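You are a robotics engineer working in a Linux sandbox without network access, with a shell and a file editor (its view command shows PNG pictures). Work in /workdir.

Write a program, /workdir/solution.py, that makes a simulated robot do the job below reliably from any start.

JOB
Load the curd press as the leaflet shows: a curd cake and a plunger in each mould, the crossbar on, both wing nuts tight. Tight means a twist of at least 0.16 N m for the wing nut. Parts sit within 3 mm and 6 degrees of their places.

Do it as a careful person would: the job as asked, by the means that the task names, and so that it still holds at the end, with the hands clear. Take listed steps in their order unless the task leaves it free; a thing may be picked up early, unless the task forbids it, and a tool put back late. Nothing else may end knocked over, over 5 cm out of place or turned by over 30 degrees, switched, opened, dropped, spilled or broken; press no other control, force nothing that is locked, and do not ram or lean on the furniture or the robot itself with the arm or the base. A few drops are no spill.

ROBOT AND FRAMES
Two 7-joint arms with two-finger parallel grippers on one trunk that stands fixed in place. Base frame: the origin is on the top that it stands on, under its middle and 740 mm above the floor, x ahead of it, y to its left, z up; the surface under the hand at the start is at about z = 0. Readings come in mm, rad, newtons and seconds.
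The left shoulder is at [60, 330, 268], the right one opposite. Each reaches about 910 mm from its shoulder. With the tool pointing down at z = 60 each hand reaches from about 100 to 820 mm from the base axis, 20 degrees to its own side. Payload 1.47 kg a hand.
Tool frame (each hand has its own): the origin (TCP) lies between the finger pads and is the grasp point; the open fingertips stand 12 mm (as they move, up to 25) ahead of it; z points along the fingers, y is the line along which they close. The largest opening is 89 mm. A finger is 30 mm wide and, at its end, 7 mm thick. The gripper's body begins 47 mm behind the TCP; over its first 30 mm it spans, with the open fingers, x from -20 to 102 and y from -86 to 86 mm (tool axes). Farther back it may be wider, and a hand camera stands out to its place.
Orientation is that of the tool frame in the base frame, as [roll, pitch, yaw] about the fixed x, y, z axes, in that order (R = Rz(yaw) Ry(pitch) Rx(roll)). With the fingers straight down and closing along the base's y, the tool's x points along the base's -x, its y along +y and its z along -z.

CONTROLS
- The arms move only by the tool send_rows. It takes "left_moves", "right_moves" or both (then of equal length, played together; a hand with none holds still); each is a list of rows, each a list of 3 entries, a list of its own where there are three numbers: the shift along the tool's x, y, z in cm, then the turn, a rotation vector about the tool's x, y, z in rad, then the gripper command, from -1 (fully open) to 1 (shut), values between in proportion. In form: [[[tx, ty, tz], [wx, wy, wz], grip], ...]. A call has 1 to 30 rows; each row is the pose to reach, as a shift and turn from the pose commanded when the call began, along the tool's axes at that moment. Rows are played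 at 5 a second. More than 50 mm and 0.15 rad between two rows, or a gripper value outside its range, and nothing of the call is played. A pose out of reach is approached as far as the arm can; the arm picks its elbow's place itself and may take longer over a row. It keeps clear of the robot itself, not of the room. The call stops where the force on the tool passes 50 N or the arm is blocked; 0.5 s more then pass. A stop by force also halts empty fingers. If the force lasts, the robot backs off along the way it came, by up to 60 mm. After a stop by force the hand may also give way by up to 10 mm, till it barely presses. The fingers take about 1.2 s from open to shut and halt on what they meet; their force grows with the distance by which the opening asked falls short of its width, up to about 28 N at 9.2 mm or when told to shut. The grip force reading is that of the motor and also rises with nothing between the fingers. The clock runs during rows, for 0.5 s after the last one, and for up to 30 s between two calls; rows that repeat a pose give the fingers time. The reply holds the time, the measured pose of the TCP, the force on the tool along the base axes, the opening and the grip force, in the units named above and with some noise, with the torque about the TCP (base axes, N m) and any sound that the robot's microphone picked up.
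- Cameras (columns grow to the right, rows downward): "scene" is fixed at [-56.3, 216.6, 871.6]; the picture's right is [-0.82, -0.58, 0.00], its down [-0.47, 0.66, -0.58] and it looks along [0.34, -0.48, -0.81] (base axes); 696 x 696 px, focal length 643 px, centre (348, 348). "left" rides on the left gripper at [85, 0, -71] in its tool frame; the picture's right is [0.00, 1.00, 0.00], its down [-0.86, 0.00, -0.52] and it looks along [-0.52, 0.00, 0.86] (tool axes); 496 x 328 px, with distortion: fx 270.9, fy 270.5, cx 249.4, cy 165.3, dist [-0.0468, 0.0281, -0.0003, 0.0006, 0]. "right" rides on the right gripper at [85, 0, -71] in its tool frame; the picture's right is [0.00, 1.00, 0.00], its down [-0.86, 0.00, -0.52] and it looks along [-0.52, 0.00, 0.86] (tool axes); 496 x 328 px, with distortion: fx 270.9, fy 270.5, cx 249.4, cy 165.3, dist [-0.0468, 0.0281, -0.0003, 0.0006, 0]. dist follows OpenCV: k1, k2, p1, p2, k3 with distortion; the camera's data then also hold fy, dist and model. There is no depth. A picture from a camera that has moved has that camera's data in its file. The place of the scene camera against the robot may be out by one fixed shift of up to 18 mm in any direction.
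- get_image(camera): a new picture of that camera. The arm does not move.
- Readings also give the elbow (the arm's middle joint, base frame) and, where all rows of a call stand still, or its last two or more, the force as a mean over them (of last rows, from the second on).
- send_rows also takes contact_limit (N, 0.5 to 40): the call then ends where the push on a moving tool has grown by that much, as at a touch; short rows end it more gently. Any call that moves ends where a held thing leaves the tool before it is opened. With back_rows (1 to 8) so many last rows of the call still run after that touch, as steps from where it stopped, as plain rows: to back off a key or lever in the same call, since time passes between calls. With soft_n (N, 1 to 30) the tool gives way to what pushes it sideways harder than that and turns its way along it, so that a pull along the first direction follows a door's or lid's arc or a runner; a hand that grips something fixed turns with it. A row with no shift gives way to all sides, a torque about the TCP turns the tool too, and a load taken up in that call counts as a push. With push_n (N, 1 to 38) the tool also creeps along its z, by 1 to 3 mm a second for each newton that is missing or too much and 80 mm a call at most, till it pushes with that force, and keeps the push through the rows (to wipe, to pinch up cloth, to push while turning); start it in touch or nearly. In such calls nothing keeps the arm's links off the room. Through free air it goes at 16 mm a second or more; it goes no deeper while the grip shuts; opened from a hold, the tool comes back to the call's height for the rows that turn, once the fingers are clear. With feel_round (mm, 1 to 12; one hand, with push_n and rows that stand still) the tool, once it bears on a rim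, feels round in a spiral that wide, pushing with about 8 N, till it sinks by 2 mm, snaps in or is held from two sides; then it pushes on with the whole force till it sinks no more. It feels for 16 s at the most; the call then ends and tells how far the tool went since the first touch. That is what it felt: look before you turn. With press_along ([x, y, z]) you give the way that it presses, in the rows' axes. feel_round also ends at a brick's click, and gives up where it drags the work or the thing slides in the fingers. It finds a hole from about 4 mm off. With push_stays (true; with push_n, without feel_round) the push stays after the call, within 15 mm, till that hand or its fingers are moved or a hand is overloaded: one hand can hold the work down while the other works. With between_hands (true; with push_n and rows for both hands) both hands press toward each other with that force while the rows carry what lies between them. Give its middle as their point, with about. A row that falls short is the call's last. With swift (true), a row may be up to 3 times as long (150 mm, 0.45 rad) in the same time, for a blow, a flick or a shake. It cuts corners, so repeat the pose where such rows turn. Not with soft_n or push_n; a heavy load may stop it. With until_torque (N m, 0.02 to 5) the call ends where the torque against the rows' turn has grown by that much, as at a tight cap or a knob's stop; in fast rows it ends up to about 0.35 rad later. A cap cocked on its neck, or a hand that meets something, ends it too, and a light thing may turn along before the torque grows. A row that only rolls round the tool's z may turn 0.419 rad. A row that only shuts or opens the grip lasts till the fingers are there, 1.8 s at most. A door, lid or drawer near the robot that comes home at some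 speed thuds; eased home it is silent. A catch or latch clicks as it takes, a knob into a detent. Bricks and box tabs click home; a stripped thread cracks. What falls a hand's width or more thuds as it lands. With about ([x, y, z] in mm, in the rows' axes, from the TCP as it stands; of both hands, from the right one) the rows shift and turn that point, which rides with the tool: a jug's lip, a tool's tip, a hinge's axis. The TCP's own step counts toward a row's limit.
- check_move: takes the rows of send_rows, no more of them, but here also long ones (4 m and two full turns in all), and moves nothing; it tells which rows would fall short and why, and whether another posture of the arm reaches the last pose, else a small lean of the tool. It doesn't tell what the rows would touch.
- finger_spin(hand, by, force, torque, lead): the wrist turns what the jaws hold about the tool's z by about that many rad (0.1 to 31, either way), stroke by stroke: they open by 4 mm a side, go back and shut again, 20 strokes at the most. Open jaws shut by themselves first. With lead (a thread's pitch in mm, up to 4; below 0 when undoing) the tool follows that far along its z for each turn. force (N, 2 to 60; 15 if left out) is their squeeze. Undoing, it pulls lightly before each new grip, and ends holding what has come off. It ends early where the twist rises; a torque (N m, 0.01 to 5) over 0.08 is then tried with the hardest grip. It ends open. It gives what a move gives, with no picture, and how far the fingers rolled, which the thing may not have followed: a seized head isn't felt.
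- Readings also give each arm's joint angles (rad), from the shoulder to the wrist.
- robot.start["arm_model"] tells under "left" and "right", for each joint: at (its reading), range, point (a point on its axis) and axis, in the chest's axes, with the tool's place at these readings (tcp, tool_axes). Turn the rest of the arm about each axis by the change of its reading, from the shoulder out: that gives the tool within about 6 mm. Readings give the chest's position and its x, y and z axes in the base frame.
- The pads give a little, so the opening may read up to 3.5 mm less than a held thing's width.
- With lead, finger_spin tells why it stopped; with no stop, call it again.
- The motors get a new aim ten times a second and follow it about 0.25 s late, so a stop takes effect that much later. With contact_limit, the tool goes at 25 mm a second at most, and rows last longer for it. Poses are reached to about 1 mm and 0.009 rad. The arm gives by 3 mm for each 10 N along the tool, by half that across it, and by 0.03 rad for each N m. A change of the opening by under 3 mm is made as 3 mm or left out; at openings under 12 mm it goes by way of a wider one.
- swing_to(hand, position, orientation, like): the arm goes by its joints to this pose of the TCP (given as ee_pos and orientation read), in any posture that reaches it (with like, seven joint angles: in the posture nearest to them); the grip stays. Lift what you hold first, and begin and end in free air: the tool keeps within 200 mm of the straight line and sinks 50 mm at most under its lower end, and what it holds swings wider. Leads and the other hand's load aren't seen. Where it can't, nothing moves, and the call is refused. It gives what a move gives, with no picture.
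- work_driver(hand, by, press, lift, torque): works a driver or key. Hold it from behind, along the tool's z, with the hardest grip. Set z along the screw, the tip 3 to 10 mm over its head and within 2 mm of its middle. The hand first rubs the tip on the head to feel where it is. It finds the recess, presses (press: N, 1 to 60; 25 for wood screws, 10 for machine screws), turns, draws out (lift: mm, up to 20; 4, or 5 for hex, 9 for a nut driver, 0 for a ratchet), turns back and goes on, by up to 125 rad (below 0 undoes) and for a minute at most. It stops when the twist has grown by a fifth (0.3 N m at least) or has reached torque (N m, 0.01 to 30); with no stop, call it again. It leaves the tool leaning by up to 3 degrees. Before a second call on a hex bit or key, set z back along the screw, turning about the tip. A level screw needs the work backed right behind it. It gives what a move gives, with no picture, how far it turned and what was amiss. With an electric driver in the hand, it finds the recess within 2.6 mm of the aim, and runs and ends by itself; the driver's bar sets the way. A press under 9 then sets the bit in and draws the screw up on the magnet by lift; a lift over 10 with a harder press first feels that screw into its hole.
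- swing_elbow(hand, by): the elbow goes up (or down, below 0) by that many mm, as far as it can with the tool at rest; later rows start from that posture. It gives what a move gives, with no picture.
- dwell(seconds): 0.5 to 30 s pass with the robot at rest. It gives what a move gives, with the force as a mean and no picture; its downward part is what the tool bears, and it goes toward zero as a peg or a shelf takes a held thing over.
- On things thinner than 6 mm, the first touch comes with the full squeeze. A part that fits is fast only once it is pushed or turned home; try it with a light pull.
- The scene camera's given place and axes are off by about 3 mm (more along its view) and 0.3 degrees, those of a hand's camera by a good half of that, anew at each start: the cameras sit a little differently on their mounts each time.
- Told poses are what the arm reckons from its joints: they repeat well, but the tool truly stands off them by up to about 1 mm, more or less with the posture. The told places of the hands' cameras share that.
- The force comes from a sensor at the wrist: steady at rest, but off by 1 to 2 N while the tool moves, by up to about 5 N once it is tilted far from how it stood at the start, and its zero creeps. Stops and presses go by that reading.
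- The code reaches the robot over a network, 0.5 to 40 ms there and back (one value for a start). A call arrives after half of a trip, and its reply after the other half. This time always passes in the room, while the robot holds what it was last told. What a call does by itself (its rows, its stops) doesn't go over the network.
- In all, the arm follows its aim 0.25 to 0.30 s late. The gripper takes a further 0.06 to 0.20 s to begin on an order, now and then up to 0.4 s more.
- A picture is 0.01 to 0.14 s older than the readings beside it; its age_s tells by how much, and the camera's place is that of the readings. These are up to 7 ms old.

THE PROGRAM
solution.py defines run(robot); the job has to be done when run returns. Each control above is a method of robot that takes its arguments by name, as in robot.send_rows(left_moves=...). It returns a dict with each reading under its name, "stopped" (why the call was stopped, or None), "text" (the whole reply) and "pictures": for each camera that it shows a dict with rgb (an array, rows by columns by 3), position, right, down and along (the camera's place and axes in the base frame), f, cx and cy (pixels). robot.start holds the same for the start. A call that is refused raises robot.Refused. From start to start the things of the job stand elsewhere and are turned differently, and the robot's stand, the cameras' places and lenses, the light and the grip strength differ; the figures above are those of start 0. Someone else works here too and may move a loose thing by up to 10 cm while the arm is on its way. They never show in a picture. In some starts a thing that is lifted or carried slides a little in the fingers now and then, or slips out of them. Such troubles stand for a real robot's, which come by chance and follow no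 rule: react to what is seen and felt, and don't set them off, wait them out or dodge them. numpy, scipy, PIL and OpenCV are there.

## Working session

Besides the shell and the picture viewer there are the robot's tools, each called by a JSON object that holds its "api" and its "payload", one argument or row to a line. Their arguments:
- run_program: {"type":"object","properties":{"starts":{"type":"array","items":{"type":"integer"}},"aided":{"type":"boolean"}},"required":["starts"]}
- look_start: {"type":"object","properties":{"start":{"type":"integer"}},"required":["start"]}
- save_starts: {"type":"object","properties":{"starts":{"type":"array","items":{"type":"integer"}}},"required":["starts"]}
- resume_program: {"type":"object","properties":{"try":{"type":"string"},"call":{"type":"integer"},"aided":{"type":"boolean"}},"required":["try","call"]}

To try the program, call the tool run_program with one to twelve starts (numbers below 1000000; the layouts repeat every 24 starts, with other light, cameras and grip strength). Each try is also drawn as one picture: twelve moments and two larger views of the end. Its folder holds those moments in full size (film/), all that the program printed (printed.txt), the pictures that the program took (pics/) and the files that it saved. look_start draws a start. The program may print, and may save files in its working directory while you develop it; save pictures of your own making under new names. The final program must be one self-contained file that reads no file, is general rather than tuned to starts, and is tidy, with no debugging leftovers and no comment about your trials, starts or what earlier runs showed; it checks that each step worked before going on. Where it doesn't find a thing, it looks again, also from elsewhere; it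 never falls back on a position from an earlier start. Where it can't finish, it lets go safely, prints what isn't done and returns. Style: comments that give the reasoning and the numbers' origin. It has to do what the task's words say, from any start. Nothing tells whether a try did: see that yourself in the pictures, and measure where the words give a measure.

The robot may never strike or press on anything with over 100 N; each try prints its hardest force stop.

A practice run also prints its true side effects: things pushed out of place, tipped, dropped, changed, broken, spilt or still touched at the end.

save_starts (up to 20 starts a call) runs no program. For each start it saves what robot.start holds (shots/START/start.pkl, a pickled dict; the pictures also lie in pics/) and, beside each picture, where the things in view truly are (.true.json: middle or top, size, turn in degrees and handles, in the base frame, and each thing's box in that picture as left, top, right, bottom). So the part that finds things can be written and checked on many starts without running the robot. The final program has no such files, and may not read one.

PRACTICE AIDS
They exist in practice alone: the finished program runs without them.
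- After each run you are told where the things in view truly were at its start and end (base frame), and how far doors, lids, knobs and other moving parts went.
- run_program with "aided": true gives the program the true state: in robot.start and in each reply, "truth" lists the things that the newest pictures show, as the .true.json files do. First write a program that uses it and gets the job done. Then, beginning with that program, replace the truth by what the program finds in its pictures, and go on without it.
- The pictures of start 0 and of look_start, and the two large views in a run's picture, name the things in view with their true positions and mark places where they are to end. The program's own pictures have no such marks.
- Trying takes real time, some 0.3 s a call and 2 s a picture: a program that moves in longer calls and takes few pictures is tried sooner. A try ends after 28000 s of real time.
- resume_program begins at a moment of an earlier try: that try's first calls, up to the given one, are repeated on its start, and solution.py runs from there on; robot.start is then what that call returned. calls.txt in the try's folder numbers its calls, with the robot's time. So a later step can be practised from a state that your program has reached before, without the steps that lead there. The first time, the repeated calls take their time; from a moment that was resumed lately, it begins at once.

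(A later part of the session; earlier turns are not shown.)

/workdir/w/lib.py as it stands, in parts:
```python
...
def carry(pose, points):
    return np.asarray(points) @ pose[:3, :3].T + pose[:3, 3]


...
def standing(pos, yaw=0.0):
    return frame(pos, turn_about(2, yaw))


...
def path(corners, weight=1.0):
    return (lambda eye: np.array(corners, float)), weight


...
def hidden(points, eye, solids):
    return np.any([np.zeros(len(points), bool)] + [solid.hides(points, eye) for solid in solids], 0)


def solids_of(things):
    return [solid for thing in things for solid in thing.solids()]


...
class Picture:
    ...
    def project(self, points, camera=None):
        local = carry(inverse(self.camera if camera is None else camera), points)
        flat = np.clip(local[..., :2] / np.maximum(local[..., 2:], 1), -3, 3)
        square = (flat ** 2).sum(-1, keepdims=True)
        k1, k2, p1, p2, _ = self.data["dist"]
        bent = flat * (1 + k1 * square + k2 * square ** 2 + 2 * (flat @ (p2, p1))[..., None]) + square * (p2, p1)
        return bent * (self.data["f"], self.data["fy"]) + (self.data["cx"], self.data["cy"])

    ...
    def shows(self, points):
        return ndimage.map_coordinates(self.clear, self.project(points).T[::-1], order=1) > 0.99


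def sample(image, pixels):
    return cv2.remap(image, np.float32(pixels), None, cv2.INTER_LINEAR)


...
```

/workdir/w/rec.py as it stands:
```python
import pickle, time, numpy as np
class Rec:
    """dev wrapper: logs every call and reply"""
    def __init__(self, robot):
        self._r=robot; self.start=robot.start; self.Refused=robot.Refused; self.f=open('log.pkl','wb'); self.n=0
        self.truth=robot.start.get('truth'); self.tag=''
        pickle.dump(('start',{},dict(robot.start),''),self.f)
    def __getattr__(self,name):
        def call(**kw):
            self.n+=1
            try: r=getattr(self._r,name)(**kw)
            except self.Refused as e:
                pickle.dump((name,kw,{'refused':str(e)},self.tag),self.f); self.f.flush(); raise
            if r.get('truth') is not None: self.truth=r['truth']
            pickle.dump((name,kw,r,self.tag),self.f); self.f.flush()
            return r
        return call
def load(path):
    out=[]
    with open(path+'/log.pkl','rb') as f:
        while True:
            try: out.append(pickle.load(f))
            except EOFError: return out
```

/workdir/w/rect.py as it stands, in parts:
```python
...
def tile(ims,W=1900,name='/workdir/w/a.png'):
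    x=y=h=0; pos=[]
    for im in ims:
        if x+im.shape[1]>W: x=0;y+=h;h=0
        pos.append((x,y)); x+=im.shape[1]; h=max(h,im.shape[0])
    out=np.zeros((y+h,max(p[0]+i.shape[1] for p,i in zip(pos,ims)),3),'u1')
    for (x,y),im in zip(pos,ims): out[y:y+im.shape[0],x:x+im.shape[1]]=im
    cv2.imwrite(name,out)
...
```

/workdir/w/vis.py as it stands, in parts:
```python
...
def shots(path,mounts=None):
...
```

{"api": "run_program", "payload": {
  "starts": [0,2,3,4,5,6,8,10,11,12,13,39],
  "aided": true
}}

```text
start 0: the program ran to its end; ended at 28 s after 24 calls; force stops 0; side effects: none; picture: runs/027_start0/film.png
truly, at the start (base frame, mm): curd press base middle [243.0, -258.0, 75.0], turned -79.0 degrees; slotted curd mould middle [262.0, -437.0, 41.0], turned -94.0 degrees; curd cake middle [288.0, -60.0, 31.0], turned 180.0 degrees; slotted curd mould middle [398.0, -522.0, 31.0], turned 76.0 degrees; curd cake middle [288.0, 24.0, 31.0], turned 180.0 degrees; wooden plunger middle [291.0, -522.0, 36.0], turned 170.0 degrees; press crossbar middle [154.0, 20.0, 27.0], turned -90.0 degrees; wing nut middle [260.0, 91.0, 21.0], turned 156.0 degrees; wing nut middle [210.0, 9.0, 21.0], turned -160.0 degrees; curd press leaflet middle [510.0, -245.0, 133.0], turned -89.0 degrees; cream dairy board middle [230.0, 20.0, 9.0], turned 180.0 degrees; red painted board middle [265.0, -500.0, 5.0], turned 0.0 degrees
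truly, at the end (base frame, mm): curd press base middle [243.0, -258.0, 75.0], turned -79.0 degrees; slotted curd mould middle [262.0, -437.0, 41.0], turned -94.0 degrees; curd cake middle [288.0, -60.0, 31.0], turned 180.0 degrees; wooden plunger middle [218.0, -548.0, 36.0], turned 0.0 degrees; slotted curd mould middle [398.0, -522.0, 31.0], turned 76.0 degrees; curd cake middle [288.0, 24.0, 31.0], turned 180.0 degrees; wooden plunger middle [291.0, -522.0, 36.0], turned 170.0 degrees; press crossbar middle [154.0, 20.0, 27.0], turned -90.0 degrees; wing nut middle [260.0, 91.0, 21.0], turned 156.0 degrees; wing nut middle [210.0, 9.0, 21.0], turned -160.0 degrees; red painted board middle [265.0, -500.0, 5.0], turned 0.0 degrees
truly, parts that move: noodle machine crank turns from 0 (shut) to 360 (open) degrees: 0 at the start, 0 to 0 on the way, 0 at the end
left [461.1 -39.6 339.4] None
right [ 364.6 -552.5  357.6] None
27.7 24

start 2: the program ran to its end; ended at 27 s after 23 calls; force stops 0; side effects: none; picture: runs/027_start2/film.png
truly, at the start (base frame, mm): curd press base middle [239.0, -255.0, 75.0], turned -77.0 degrees; slotted curd mould middle [218.0, -450.0, 41.0], turned 0.0 degrees; curd cake middle [362.0, 56.0, 21.0], turned -26.0 degrees; wooden plunger middle [218.0, -548.0, 36.0], turned 0.0 degrees; slotted curd mould middle [302.0, -468.0, 41.0], turned 124.0 degrees; curd cake middle [290.0, -7.0, 31.0], turned 94.0 degrees; wooden plunger middle [312.0, -548.0, 36.0], turned 0.0 degrees; press crossbar middle [154.0, 20.0, 27.0], turned -90.0 degrees; wing nut middle [257.0, 67.0, 21.0], turned 114.0 degrees; wing nut middle [224.0, 4.0, 21.0], turned 13.0 degrees; curd press leaflet middle [502.0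, -294.0, 133.0], turned -95.0 degrees; cream dairy board middle [230.0, 20.0, 9.0], turned -180.0 degrees
truly, at the end (base frame, mm): curd press base middle [239.0, -255.0, 75.0], turned -77.0 degrees; slotted curd mould middle [218.0, -450.0, 41.0], turned 0.0 degrees; curd cake middle [362.0, 56.0, 21.0], turned -26.0 degrees; wooden plunger middle [218.0, -548.0, 36.0], turned 0.0 degrees; slotted curd mould middle [302.0, -468.0, 41.0], turned 124.0 degrees; curd cake middle [290.0, -7.0, 31.0], turned 94.0 degrees; wooden plunger middle [312.0, -548.0, 36.0], turned 0.0 degrees; press crossbar middle [154.0, 20.0, 27.0], turned -90.0 degrees; wing nut middle [257.0, 67.0, 21.0], turned 114.0 degrees; wing nut middle [224.0, 4.0, 21.0], turned 13.0 degrees; red painted board middle [265.0, -500.0, 5.0], turned 0.0 degrees
truly, parts that move: noodle machine crank turns from 0 (shut) to 360 (open) degrees: 0 at the start, 0 to 0 on the way, 0 at the end
left [459.5 -56.7 339.7] None
right [  68.6 -731.3  340. ] None
26.5 23

start 3: the program ran to its end; ended at 27 s after 23 calls; force stops 0; side effects: none; picture: runs/027_start3/film.png
truly, at the start (base frame, mm): curd press base middle [204.0, 158.0, 75.0], turned -25.0 degrees; slotted curd mould middle [213.0, -41.0, 41.0], turned -7.0 degrees; curd cake middle [277.0, 314.0, 31.0], turned -97.0 degrees; wooden plunger middle [225.0, -140.0, 36.0], turned -4.0 degrees; slotted curd mould middle [306.0, -51.0, 41.0], turned -7.0 degrees; curd cake middle [278.0, 427.0, 31.0], turned -55.0 degrees; wooden plunger middle [295.0, -149.0, 36.0], turned -7.0 degrees; press crossbar middle [157.0, 411.0, 27.0], turned -87.0 degrees; wing nut middle [213.0, 492.0, 21.0], turned -87.0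 degrees; wing nut middle [219.0, 382.0, 21.0], turned -87.0 degrees; noodle machine crank middle [324.0, 944.0, 187.0], turned to 0.0 degrees (shut 0.0, open 360.0); noodle tray middle [310.0, 1000.0, 113.0], turned 0.0 degrees
truly, at the end (base frame, mm): curd press base middle [204.0, 158.0, 75.0], turned -25.0 degrees; slotted curd mould middle [213.0, -41.0, 41.0], turned -7.0 degrees; curd cake middle [277.0, 314.0, 31.0], turned -97.0 degrees; wooden plunger middle [225.0, -140.0, 36.0], turned -4.0 degrees; slotted curd mould middle [306.0, -51.0, 41.0], turned -7.0 degrees; curd cake middle [278.0, 427.0, 31.0], turned -55.0 degrees; wooden plunger middle [295.0, -149.0, 36.0], turned -7.0 degrees; press crossbar middle [157.0, 411.0, 27.0], turned -87.0 degrees; wing nut middle [213.0, 492.0, 21.0], turned -87.0 degrees; wing nut middle [219.0, 382.0, 21.0], turned -87.0 degrees; noodle machine crank middle [324.0, 944.0, 187.0], turned to 0.0 degrees (shut 0.0, open 360.0)
truly, parts that move: noodle machine crank turns from 0 (shut) to 360 (open) degrees: 0 at the start, 0 to 0 on the way, 0 at the end
left [ 68.1 730.3 340.1] None
right [ 664.8 -329.7  339.7] None
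26.8 23

start 4: the program ran to its end; ended at 25 s after 24 calls; force stops 0; side effects: none; picture: runs/027_start4/film.png
truly, at the start (base frame, mm): curd press base middle [216.0, -257.0, 75.0], turned -87.0 degrees; slotted curd mould middle [238.0, -436.0, 41.0], turned -103.0 degrees; curd cake middle [213.0, -72.0, 31.0], turned 12.0 degrees; wooden plunger middle [218.0, -548.0, 36.0], turned 0.0 degrees; slotted curd mould middle [331.0, -471.0, 41.0], turned 5.0 degrees; curd cake middle [276.0, 30.0, 31.0], turned 176.0 degrees; wooden plunger middle [312.0, -548.0, 36.0], turned 0.0 degrees; wing nut middle [257.0, 95.0, 21.0], turned -33.0 degrees; curd press leaflet middle [499.0, -256.0, 133.0], turned -83.0 degrees; red painted board middle [265.0, -500.0, 5.0], turned 0.0 degrees; cream dairy board middle [218.0, 30.0, 9.0], turned 176.0 degrees
truly, at the end (base frame, mm): curd press base middle [216.0, -257.0, 75.0], turned -87.0 degrees; slotted curd mould middle [238.0, -436.0, 41.0], turned -103.0 degrees; curd cake middle [213.0, -72.0, 31.0], turned 12.0 degrees; wooden plunger middle [218.0, -548.0, 36.0], turned 0.0 degrees; slotted curd mould middle [331.0, -471.0, 41.0], turned 5.0 degrees; curd cake middle [276.0, 30.0, 31.0], turned 176.0 degrees; wooden plunger middle [312.0, -548.0, 36.0], turned 0.0 degrees; press crossbar middle [142.0, 35.0, 27.0], turned -94.0 degrees; wing nut middle [257.0, 95.0, 21.0], turned -33.0 degrees; wing nut middle [199.0, -1.0, 21.0], turned -94.0 degrees; red painted board middle [265.0, -500.0, 5.0], turned 0.0 degrees
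truly, parts that move: noodle machine crank turns from 0 (shut) to 360 (open) degrees: 0 at the start, 0 to 0 on the way, 0 at the end
left [453.5 -91.4 339.8] None
right [ 370.  -552.5  356.7] None
24.5 24

start 5: the program ran to its end; ended at 24 s after 23 calls; force stops 0; side effects: none; picture: runs/027_start5/film.png
truly, at the start (base frame, mm): curd press base middle [277.0, -268.0, 75.0], turned -89.0 degrees; slotted curd mould middle [253.0, -450.0, 41.0], turned -116.0 degrees; curd cake middle [392.0, -295.0, 21.0], turned -117.0 degrees; wooden plunger middle [268.0, -548.0, 36.0], turned 0.0 degrees; slotted curd mould middle [362.0, -450.0, 41.0], turned 0.0 degrees; curd cake middle [306.0, 66.0, 31.0], turned 7.0 degrees; wooden plunger middle [346.0, -554.0, 36.0], turned 52.0 degrees; press crossbar middle [193.0, 17.0, 27.0], turned -86.0 degrees; wing nut middle [239.0, 76.0, 21.0], turned 123.0 degrees; wing nut middle [330.0, -8.0, 21.0], turned -19.0 degrees; curd press leaflet middle [551.0, -257.0, 133.0], turned -91.0 degrees; cream dairy board middle [269.0, 22.0, 9.0], turned -176.0 degrees
truly, at the end (base frame, mm): curd press base middle [277.0, -268.0, 75.0], turned -89.0 degrees; slotted curd mould middle [253.0, -450.0, 41.0], turned -116.0 degrees; curd cake middle [392.0, -295.0, 21.0], turned -117.0 degrees; wooden plunger middle [268.0, -548.0, 36.0], turned 0.0 degrees; slotted curd mould middle [362.0, -450.0, 41.0], turned 0.0 degrees; curd cake middle [306.0, 66.0, 31.0], turned 7.0 degrees; wooden plunger middle [346.0, -554.0, 36.0], turned 52.0 degrees; press crossbar middle [193.0, 17.0, 27.0], turned -86.0 degrees; wing nut middle [239.0, 76.0, 21.0], turned 123.0 degrees; wing nut middle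 [330.0, -8.0, 21.0], turned -19.0 degrees
truly, parts that move: noodle machine crank turns from 0 (shut) to 360 (open) degrees: 0 at the start, 0 to 0 on the way, 0 at the end
left [462.8  -6.6 350.3] None
right [  68.2 -730.4  339.9] None
23.7 23

start 6: the program ran to its end; ended at 25 s after 23 calls; force stops 0; side effects: none; picture: runs/027_start6/film.png
truly, at the start (base frame, mm): curd press base middle [193.0, -261.0, 75.0], turned -87.0 degrees; slotted curd mould middle [218.0, -450.0, 41.0], turned 0.0 degrees; curd cake middle [312.0, -337.0, 21.0], turned 129.0 degrees; wooden plunger middle [218.0, -548.0, 36.0], turned 0.0 degrees; slotted curd mould middle [302.0, -437.0, 41.0], turned -170.0 degrees; curd cake middle [277.0, 26.0, 31.0], turned -174.0 degrees; wooden plunger middle [312.0, -548.0, 36.0], turned 0.0 degrees; press crossbar middle [145.0, 7.0, 27.0], turned -84.0 degrees; wing nut middle [201.0, 25.0, 21.0], turned -68.0 degrees; wing nut middle [259.0, 86.0, 21.0], turned 115.0 degrees; curd press leaflet middle [525.0, -255.0, 133.0], turned -98.0 degrees; red painted board middle [265.0, -500.0, 5.0], turned 0.0 degrees; cream dairy board middle [220.0, 15.0, 9.0], turned -174.0 degrees
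truly, at the end (base frame, mm): curd press base middle [193.0, -261.0, 75.0], turned -87.0 degrees; slotted curd mould middle [218.0, -450.0, 41.0], turned 0.0 degrees; curd cake middle [312.0, -337.0, 21.0], turned 129.0 degrees; wooden plunger middle [218.0, -548.0, 36.0], turned 0.0 degrees; slotted curd mould middle [302.0, -437.0, 41.0], turned -170.0 degrees; curd cake middle [277.0, 26.0, 31.0], turned -174.0 degrees; wooden plunger middle [312.0, -548.0, 36.0], turned 0.0 degrees; press crossbar middle [145.0, 7.0, 27.0], turned -84.0 degrees; wing nut middle [201.0, 25.0, 21.0], turned -68.0 degrees; wing nut middle [259.0, 86.0, 21.0], turned 115.0 degrees; red painted board middle [265.0, -500.0, 5.0], turned 0.0 degrees
truly, parts that move: noodle machine crank turns from 0 (shut) to 360 (open) degrees: 0 at the start, 0 to 0 on the way, 0 at the end
left [462.5 -23.5 340.4] None
right [  68.7 -731.   339.7] None
24.7 23

start 8: the program ran to its end; ended at 24 s after 23 calls; force stops 0; side effects: none; picture: runs/027_start8/film.png
truly, at the start (base frame, mm): curd press base middle [212.0, -247.0, 75.0], turned -92.0 degrees; slotted curd mould middle [205.0, -448.0, 41.0], turned 164.0 degrees; curd cake middle [332.0, -76.0, 27.0], turned 84.0 degrees; wooden plunger middle [224.0, -557.0, 36.0], turned 4.0 degrees; slotted curd mould middle [311.0, -453.0, 41.0], turned 4.0 degrees; curd cake middle [279.0, 44.0, 31.0], turned 178.0 degrees; wooden plunger middle [318.0, -550.0, 36.0], turned 4.0 degrees; press crossbar middle [145.0, 46.0, 27.0], turned -92.0 degrees; wing nut middle [201.0, 71.0, 21.0], turned 146.0 degrees; wing nut middle [203.0, 11.0, 21.0], turned -92.0 degrees; curd press leaflet middle [485.0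, -266.0, 133.0], turned -91.0 degrees; cream dairy board middle [221.0, 42.0, 9.0], turned 178.0 degrees; red painted board middle [268.0, -506.0, 5.0], turned 4.0 degrees
truly, at the end (base frame, mm): curd press base middle [212.0, -247.0, 75.0], turned -92.0 degrees; slotted curd mould middle [205.0, -448.0, 41.0], turned 164.0 degrees; curd cake middle [332.0, -76.0, 27.0], turned 84.0 degrees; wooden plunger middle [224.0, -557.0, 36.0], turned 4.0 degrees; slotted curd mould middle [311.0, -453.0, 41.0], turned 4.0 degrees; curd cake middle [279.0, 44.0, 31.0], turned 178.0 degrees; wooden plunger middle [318.0, -550.0, 36.0], turned 4.0 degrees; press crossbar middle [145.0, 46.0, 27.0], turned -92.0 degrees; wing nut middle [201.0, 71.0, 21.0], turned 146.0 degrees; wing nut middle [203.0, 11.0, 21.0], turned -92.0 degrees; red painted board middle [268.0, -506.0, 5.0], turned 4.0 degrees
truly, parts that move: noodle machine crank turns from 0 (shut) to 360 (open) degrees: 0 at the start, 0 to 0 on the way, 0 at the end
left [462.7  -3.5 342.2] None
right [  68.3 -730.   339.6] None
24.3 23

start 10: the program ran to its end; ended at 25 s after 23 calls; force stops 0; side effects: none; picture: runs/027_start10/film.png
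truly, at the start (base frame, mm): curd press base middle [205.0, -247.0, 75.0], turned -85.0 degrees; slotted curd mould middle [218.0, -450.0, 41.0], turned 0.0 degrees; curd cake middle [338.0, -143.0, 21.0], turned 111.0 degrees; wooden plunger middle [235.0, -559.0, 36.0], turned -158.0 degrees; slotted curd mould middle [341.0, -452.0, 41.0], turned -36.0 degrees; curd cake middle [288.0, 24.0, 31.0], turned -180.0 degrees; wooden plunger middle [312.0, -548.0, 36.0], turned 0.0 degrees; press crossbar middle [154.0, 20.0, 27.0], turned -90.0 degrees; wing nut middle [232.0, 66.0, 21.0], turned -115.0 degrees; wing nut middle [214.0, -12.0, 21.0], turned -90.0 degrees; curd press leaflet middle [531.0, -260.0, 133.0], turned -89.0 degrees; cream dairy board middle [230.0, 20.0, 9.0], turned -180.0 degrees
truly, at the end (base frame, mm): curd press base middle [205.0, -247.0, 75.0], turned -85.0 degrees; slotted curd mould middle [218.0, -450.0, 41.0], turned 0.0 degrees; curd cake middle [338.0, -143.0, 21.0], turned 111.0 degrees; wooden plunger middle [235.0, -559.0, 36.0], turned -158.0 degrees; slotted curd mould middle [341.0, -452.0, 41.0], turned -36.0 degrees; curd cake middle [288.0, 24.0, 31.0], turned -180.0 degrees; wooden plunger middle [312.0, -548.0, 36.0], turned 0.0 degrees; press crossbar middle [154.0, 20.0, 27.0], turned -90.0 degrees; wing nut middle [232.0, 66.0, 21.0], turned -115.0 degrees; wing nut middle [214.0, -12.0, 21.0], turned -90.0 degrees; red painted board middle [265.0, -500.0, 5.0], turned 0.0 degrees
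truly, parts that move: noodle machine crank turns from 0 (shut) to 360 (open) degrees: 0 at the start, 0 to 0 on the way, 0 at the end
left [456.4 -79.3 339. ] None
right [  68.9 -730.6  349.2] None
25.3 23

start 11: the program ran to its end; ended at 25 s after 23 calls; force stops 0; side effects: none; picture: runs/027_start11/film.png
truly, at the start (base frame, mm): curd press base middle [205.0, -248.0, 75.0], turned -93.0 degrees; slotted curd mould middle [218.0, -450.0, 41.0], turned 0.0 degrees; curd cake middle [327.0, -95.0, 26.0], turned 144.0 degrees; wooden plunger middle [218.0, -548.0, 36.0], turned 0.0 degrees; slotted curd mould middle [329.0, -441.0, 41.0], turned -60.0 degrees; curd cake middle [252.0, 61.0, 31.0], turned -43.0 degrees; wooden plunger middle [312.0, -548.0, 36.0], turned 0.0 degrees; press crossbar middle [124.0, 16.0, 27.0], turned -89.0 degrees; wing nut middle [183.0, 95.0, 21.0], turned -89.0 degrees; wing nut middle [184.0, -15.0, 21.0], turned -89.0 degrees; curd press leaflet middle [520.0, -297.0, 133.0], turned -91.0 degrees; cream dairy board middle [200.0, 17.0, 9.0], turned -179.0 degrees; red painted board middle [265.0, -500.0, 5.0], turned 0.0 degrees
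truly, at the end (base frame, mm): curd press base middle [205.0, -248.0, 75.0], turned -93.0 degrees; slotted curd mould middle [218.0, -450.0, 41.0], turned 0.0 degrees; curd cake middle [327.0, -95.0, 26.0], turned 144.0 degrees; wooden plunger middle [218.0, -548.0, 36.0], turned 0.0 degrees; slotted curd mould middle [329.0, -441.0, 41.0], turned -60.0 degrees; curd cake middle [252.0, 61.0, 31.0], turned -43.0 degrees; wooden plunger middle [312.0, -548.0, 36.0], turned 0.0 degrees; press crossbar middle [124.0, 16.0, 27.0], turned -89.0 degrees; wing nut middle [183.0, 95.0, 21.0], turned -89.0 degrees; wing nut middle [184.0, -15.0, 21.0], turned -89.0 degrees; red painted board middle [265.0, -500.0, 5.0], turned 0.0 degrees
truly, parts that move: noodle machine crank turns from 0 (shut) to 360 (open) degrees: 0 at the start, 0 to 0 on the way, 0 at the end
left [459.1 -58.7 339.6] None
right [  67.7 -730.2  340. ] None
25.4 23

start 12: the program ran to its end; ended at 22 s after 23 calls; force stops 0; side effects: none; picture: runs/027_start12/film.png
truly, at the start (base frame, mm): curd press base middle [200.0, -252.0, 75.0], turned -82.0 degrees; slotted curd mould middle [213.0, -457.0, 41.0], turned 2.0 degrees; curd cake middle [338.0, -142.0, 21.0], turned -158.0 degrees; wooden plunger middle [216.0, -555.0, 36.0], turned 2.0 degrees; slotted curd mould middle [307.0, -454.0, 41.0], turned 2.0 degrees; curd cake middle [288.0, 24.0, 31.0], turned -180.0 degrees; wooden plunger middle [291.0, -541.0, 36.0], turned 20.0 degrees; press crossbar middle [154.0, 20.0, 27.0], turned -90.0 degrees; wing nut middle [214.0, 98.0, 21.0], turned -90.0 degrees; wing nut middle [226.0, 39.0, 21.0], turned -150.0 degrees; curd press leaflet middle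 [513.0, -255.0, 133.0], turned -83.0 degrees; cream dairy board middle [230.0, 20.0, 9.0], turned -180.0 degrees; red painted board middle [262.0, -505.0, 5.0], turned 2.0 degrees
truly, at the end (base frame, mm): curd press base middle [200.0, -252.0, 75.0], turned -82.0 degrees; slotted curd mould middle [213.0, -457.0, 41.0], turned 2.0 degrees; curd cake middle [338.0, -142.0, 21.0], turned -158.0 degrees; wooden plunger middle [216.0, -555.0, 36.0], turned 2.0 degrees; slotted curd mould middle [307.0, -454.0, 41.0], turned 2.0 degrees; curd cake middle [288.0, 24.0, 31.0], turned -180.0 degrees; wooden plunger middle [291.0, -541.0, 36.0], turned 20.0 degrees; press crossbar middle [154.0, 20.0, 27.0], turned -90.0 degrees; wing nut middle [214.0, 98.0, 21.0], turned -90.0 degrees; wing nut middle [226.0, 39.0, 21.0], turned -150.0 degrees; red painted board middle [262.0, -505.0, 5.0], turned 2.0 degrees
truly, parts that move: noodle machine crank turns from 0 (shut) to 360 (open) degrees: 0 at the start, 0 to 0 on the way, 0 at the end
left [509.5  -5.3 339.3] None
right [  68.6 -730.4  339.9] None
22.5 23

start 13: the program ran to its end; ended at 25 s after 23 calls; force stops 0; side effects: none; picture: runs/027_start13/film.png
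truly, at the start (base frame, mm): curd press base middle [229.0, -209.0, 75.0], turned 173.0 degrees; slotted curd mould middle [214.0, -457.0, 41.0], turned 7.0 degrees; curd cake middle [373.0, 61.0, 21.0], turned -75.0 degrees; wooden plunger middle [226.0, -555.0, 36.0], turned 7.0 degrees; slotted curd mould middle [308.0, -446.0, 41.0], turned 7.0 degrees; curd cake middle [275.0, 38.0, 31.0], turned -175.0 degrees; wooden plunger middle [319.0, -543.0, 36.0], turned 7.0 degrees; press crossbar middle [142.0, 22.0, 27.0], turned -85.0 degrees; wing nut middle [200.0, 74.0, 21.0], turned 83.0 degrees; wing nut middle [205.0, -4.0, 21.0], turned -85.0 degrees; curd press leaflet middle [525.0, -281.0, 133.0], turned -83.0 degrees; cream dairy board middle [218.0, 29.0, 9.0], turned -175.0 degrees; red painted board middle [267.0, -501.0, 5.0], turned 7.0 degrees
truly, at the end (base frame, mm): curd press base middle [229.0, -209.0, 75.0], turned 173.0 degrees; slotted curd mould middle [214.0, -457.0, 41.0], turned 7.0 degrees; curd cake middle [373.0, 61.0, 21.0], turned -75.0 degrees; wooden plunger middle [226.0, -555.0, 36.0], turned 7.0 degrees; slotted curd mould middle [308.0, -446.0, 41.0], turned 7.0 degrees; curd cake middle [275.0, 38.0, 31.0], turned -175.0 degrees; wooden plunger middle [319.0, -543.0, 36.0], turned 7.0 degrees; press crossbar middle [142.0, 22.0, 27.0], turned -85.0 degrees; wing nut middle [200.0, 74.0, 21.0], turned 83.0 degrees; wing nut middle [205.0, -4.0, 21.0], turned -85.0 degrees; red painted board middle [267.0, -501.0, 5.0], turned 7.0 degrees
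truly, parts that move: noodle machine crank turns from 0 (shut) to 360 (open) degrees: 0 at the start, 0 to 0 on the way, 0 at the end
left [462.3 -20.4 340. ] None
right [  67.9 -730.1  339.9] None
24.9 23

start 39: the program ran to its end; ended at 27 s after 23 calls; force stops 0; side effects: none; picture: runs/027_start39/film.png
truly, at the start (base frame, mm): curd press base middle [200.0, -260.0, 75.0], turned 82.0 degrees; slotted curd mould middle [218.0, -450.0, 41.0], turned 0.0 degrees; curd cake middle [332.0, 54.0, 25.0], turned -100.0 degrees; slotted curd mould middle [312.0, -450.0, 41.0], turned 0.0 degrees; curd cake middle [246.0, 58.0, 31.0], turned -77.0 degrees; wooden plunger middle [312.0, -548.0, 36.0], turned 0.0 degrees; press crossbar middle [130.0, 12.0, 27.0], turned -83.0 degrees; wing nut middle [181.0, 96.0, 21.0], turned -83.0 degrees; wing nut middle [185.0, 39.0, 21.0], turned -175.0 degrees; curd press leaflet middle [518.0, -269.0, 133.0], turned -80.0 degrees; red painted board middle [265.0, -500.0, 5.0], turned 0.0 degrees; cream dairy board middle [205.0, 21.0, 9.0], turned -173.0 degrees
truly, at the end (base frame, mm): curd press base middle [200.0, -260.0, 75.0], turned 82.0 degrees; slotted curd mould middle [218.0, -450.0, 41.0], turned 0.0 degrees; curd cake middle [332.0, 54.0, 25.0], turned -100.0 degrees; wooden plunger middle [218.0, -548.0, 36.0], turned 0.0 degrees; slotted curd mould middle [312.0, -450.0, 41.0], turned 0.0 degrees; curd cake middle [246.0, 58.0, 31.0], turned -77.0 degrees; wooden plunger middle [312.0, -548.0, 36.0], turned 0.0 degrees; press crossbar middle [130.0, 12.0, 27.0], turned -83.0 degrees; wing nut middle [181.0, 96.0, 21.0], turned -83.0 degrees; wing nut middle [185.0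, 39.0, 21.0], turned -175.0 degrees; red painted board middle [265.0, -500.0, 5.0], turned 0.0 degrees
truly, parts that move: noodle machine crank turns from 0 (shut) to 360 (open) degrees: 0 at the start, 0 to 0 on the way, 0 at the end
left [455.4 -79.  339.6] None
right [ 433.4 -330.4  339.7] None
27.2 23
```

```bash
cd /workdir; python3 - <<'E'
import sys; sys.path.insert(0,'w')
from vis import *
import json
from scipy.optimize import least_squares
# leaflet: view rectified on planes of varying lean, with the scene camera of start 5
d=json.load(open('shots/5/pics/000_scene.json')); print(d)
im=cv2.imread('shots/5/pics/000_scene.png')
pos,r,dn,al=(np.array(d[k]) for k in ('position','right','down','along'))
def proj(P): P=P-pos; return np.c_[d['cx']+d['f']*(P@r)/(P@al), d['cy']+d['f']*(P@dn)/(P@al)]
B=standing((551,-257,0),np.radians(-91+90))
S=3; big=cv2.resize(im,None,fx=S,fy=S,interpolation=cv2.INTER_CUBIC)
for y in (-210,210):
    for (x,z),c in (((-96.5,0),(0,0,255)),((0,265),(0,255,0)),((20,265),(0,255,0)),((40,265),(255,0,0)),((96.5,0),(0,255,255))):
        p=proj(carry(B,[[x,y,z]]))[0]; cv2.circle(big,tuple(np.int32((p+.5)*S)),4,c,-1)
P=shots('027_start5'); p=P[1]; b2=cv2.resize(p.data['rgb'][...,::-1].copy(),None,fx=2,fy=2)
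P2=shots('027_start8'); 
tile([big[250:1050,450:1650]]+[cv2.resize(q.data['rgb'][...,::-1].copy(),None,fx=1.2,fy=1.2) for q in (P2[1],)],W=1900)
E
```

```text
{'position': [1.8, -243.7, 1078.2], 'right': [0.0029, -1.0, 0.0], 'down': [-0.9372, -0.0027, -0.3488], 'along': [0.3488, 0.001, -0.9372], 'f': 768.1, 'cx': 348.0, 'cy': 348.0, 'age_s': 0.072}
```

View /workdir/w/a.png

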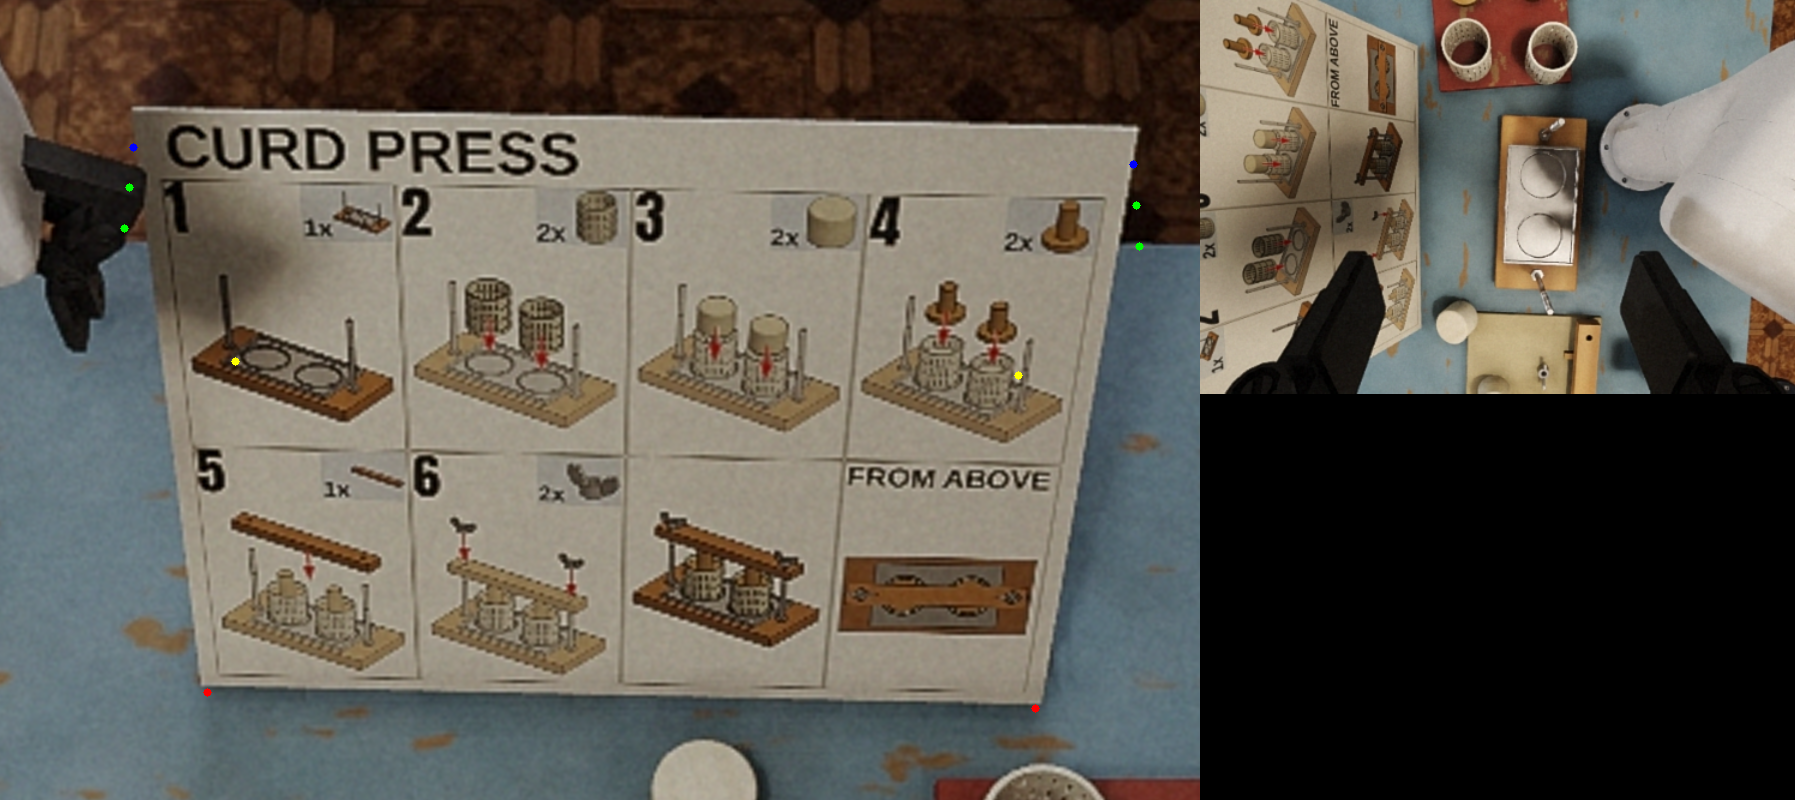

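```bash
cd /workdir; cat > w/colst.py <<'E'
from vis import *
import glob,os
RUNS=[os.path.basename(r) for r in sorted(glob.glob('/workdir/runs/027_*'))]+['009_start1','009_start7','009_start16']
def circ(r,z,n=8): a=np.arange(n)*2*np.pi/n; return np.c_[r*np.cos(a),r*np.sin(a),np.full(n,z)]
PR={'press':np.array([(i*105,j*35,22) for i in (1,-1) for j in (1,-1)]),'mould':circ(28.3,62),'cake':circ(13,42),'plunger':circ(19,9.6),'bar':np.array([(x,0,18) for x in (-80,-40,0,40,80)]),'nut':circ(6.5,11)}
if __name__=='__main__':
  st={}
  for r in RUNS:
    for p in shots(r)[:6]:
        for t in p.things:
            if t.tilt: continue
            for name,pts in [(t.kind,PR[t.kind])]+([('tray',np.array([(0,35,26),(0,-35,26),(43,0,26),(-43,0,26)]))] if t.kind=='press' else [])+([('around',circ(27,0))] if t.kind=='nut' else [])+([('inmould',circ(10,62))] if t.kind=='mould' else []):
                P=carry(t.pose,pts); ok=p.shows(P)&~hidden(P,p.eye,solids_of(p.things))
                if ok.sum()<3: continue
                c=np.median(sample(p.colour,p.project(P[ok])[None])[0],0)+4
                st.setdefault(name,[]).append([np.log(c[0]/c[2]),np.log(c[0]/c[1]),c.mean()])
        c=np.median(p.colour[p.clear>0],0)+4; st.setdefault('median',[]).append([np.log(c[0]/c[2]),np.log(c[0]/c[1]),c.mean()])
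  for k,v in st.items(): print(k,len(v),*np.percentile(v,[0,3,50,97,100],axis=0).T)
E
cd w; python3 colst.py
```

```text
tray 44 [-0.04 -0.02  0.11  0.19  0.21] [-0.03 -0.01  0.05  0.12  0.14] [ 98.34 112.33 182.84 241.24 246.67]
mould 61 [0.1  0.11 0.21 0.54 0.71] [0.04 0.04 0.1  0.33 0.53] [ 80.1   97.86 160.58 200.83 211.77]
inmould 61 [0.01 0.29 0.74 0.91 0.94] [-0.06  0.17  0.51  0.7   0.74] [12.02 14.6  35.61 73.64 87.37]
plunger 47 [0.43 0.47 0.8  0.98 1.08] [0.15 0.15 0.24 0.37 0.41] [ 89.61  97.05 137.97 191.84 194.21]
median 90 [-0.22 -0.15 -0.01  0.54  0.84] [-0.16 -0.13 -0.05  0.19  0.4 ] [ 82.32 106.52 139.5  175.93 186.01]
press 21 [0.61 0.64 0.8  0.95 1.  ] [0.2  0.21 0.28 0.36 0.37] [ 97.98 101.63 131.28 158.02 160.32]
cake 59 [-0.   -0.    0.14  0.21  0.36] [-0.04 -0.02  0.04  0.09  0.11] [130.44 185.95 217.13 254.31 258.8 ]
bar 38 [0.35 0.38 0.56 0.69 0.72] [0.09 0.11 0.19 0.25 0.25] [145.66 148.15 169.68 200.87 217.59]
nut 85 [0.01 0.03 0.16 0.39 0.49] [-0.02 -0.    0.06  0.12  0.16] [110.22 123.64 180.65 239.19 246.1 ]
around 87 [0.19 0.21 0.36 0.44 0.47] [0.01 0.02 0.1  0.14 0.16] [137.26 146.07 169.53 199.6  214.41]
```

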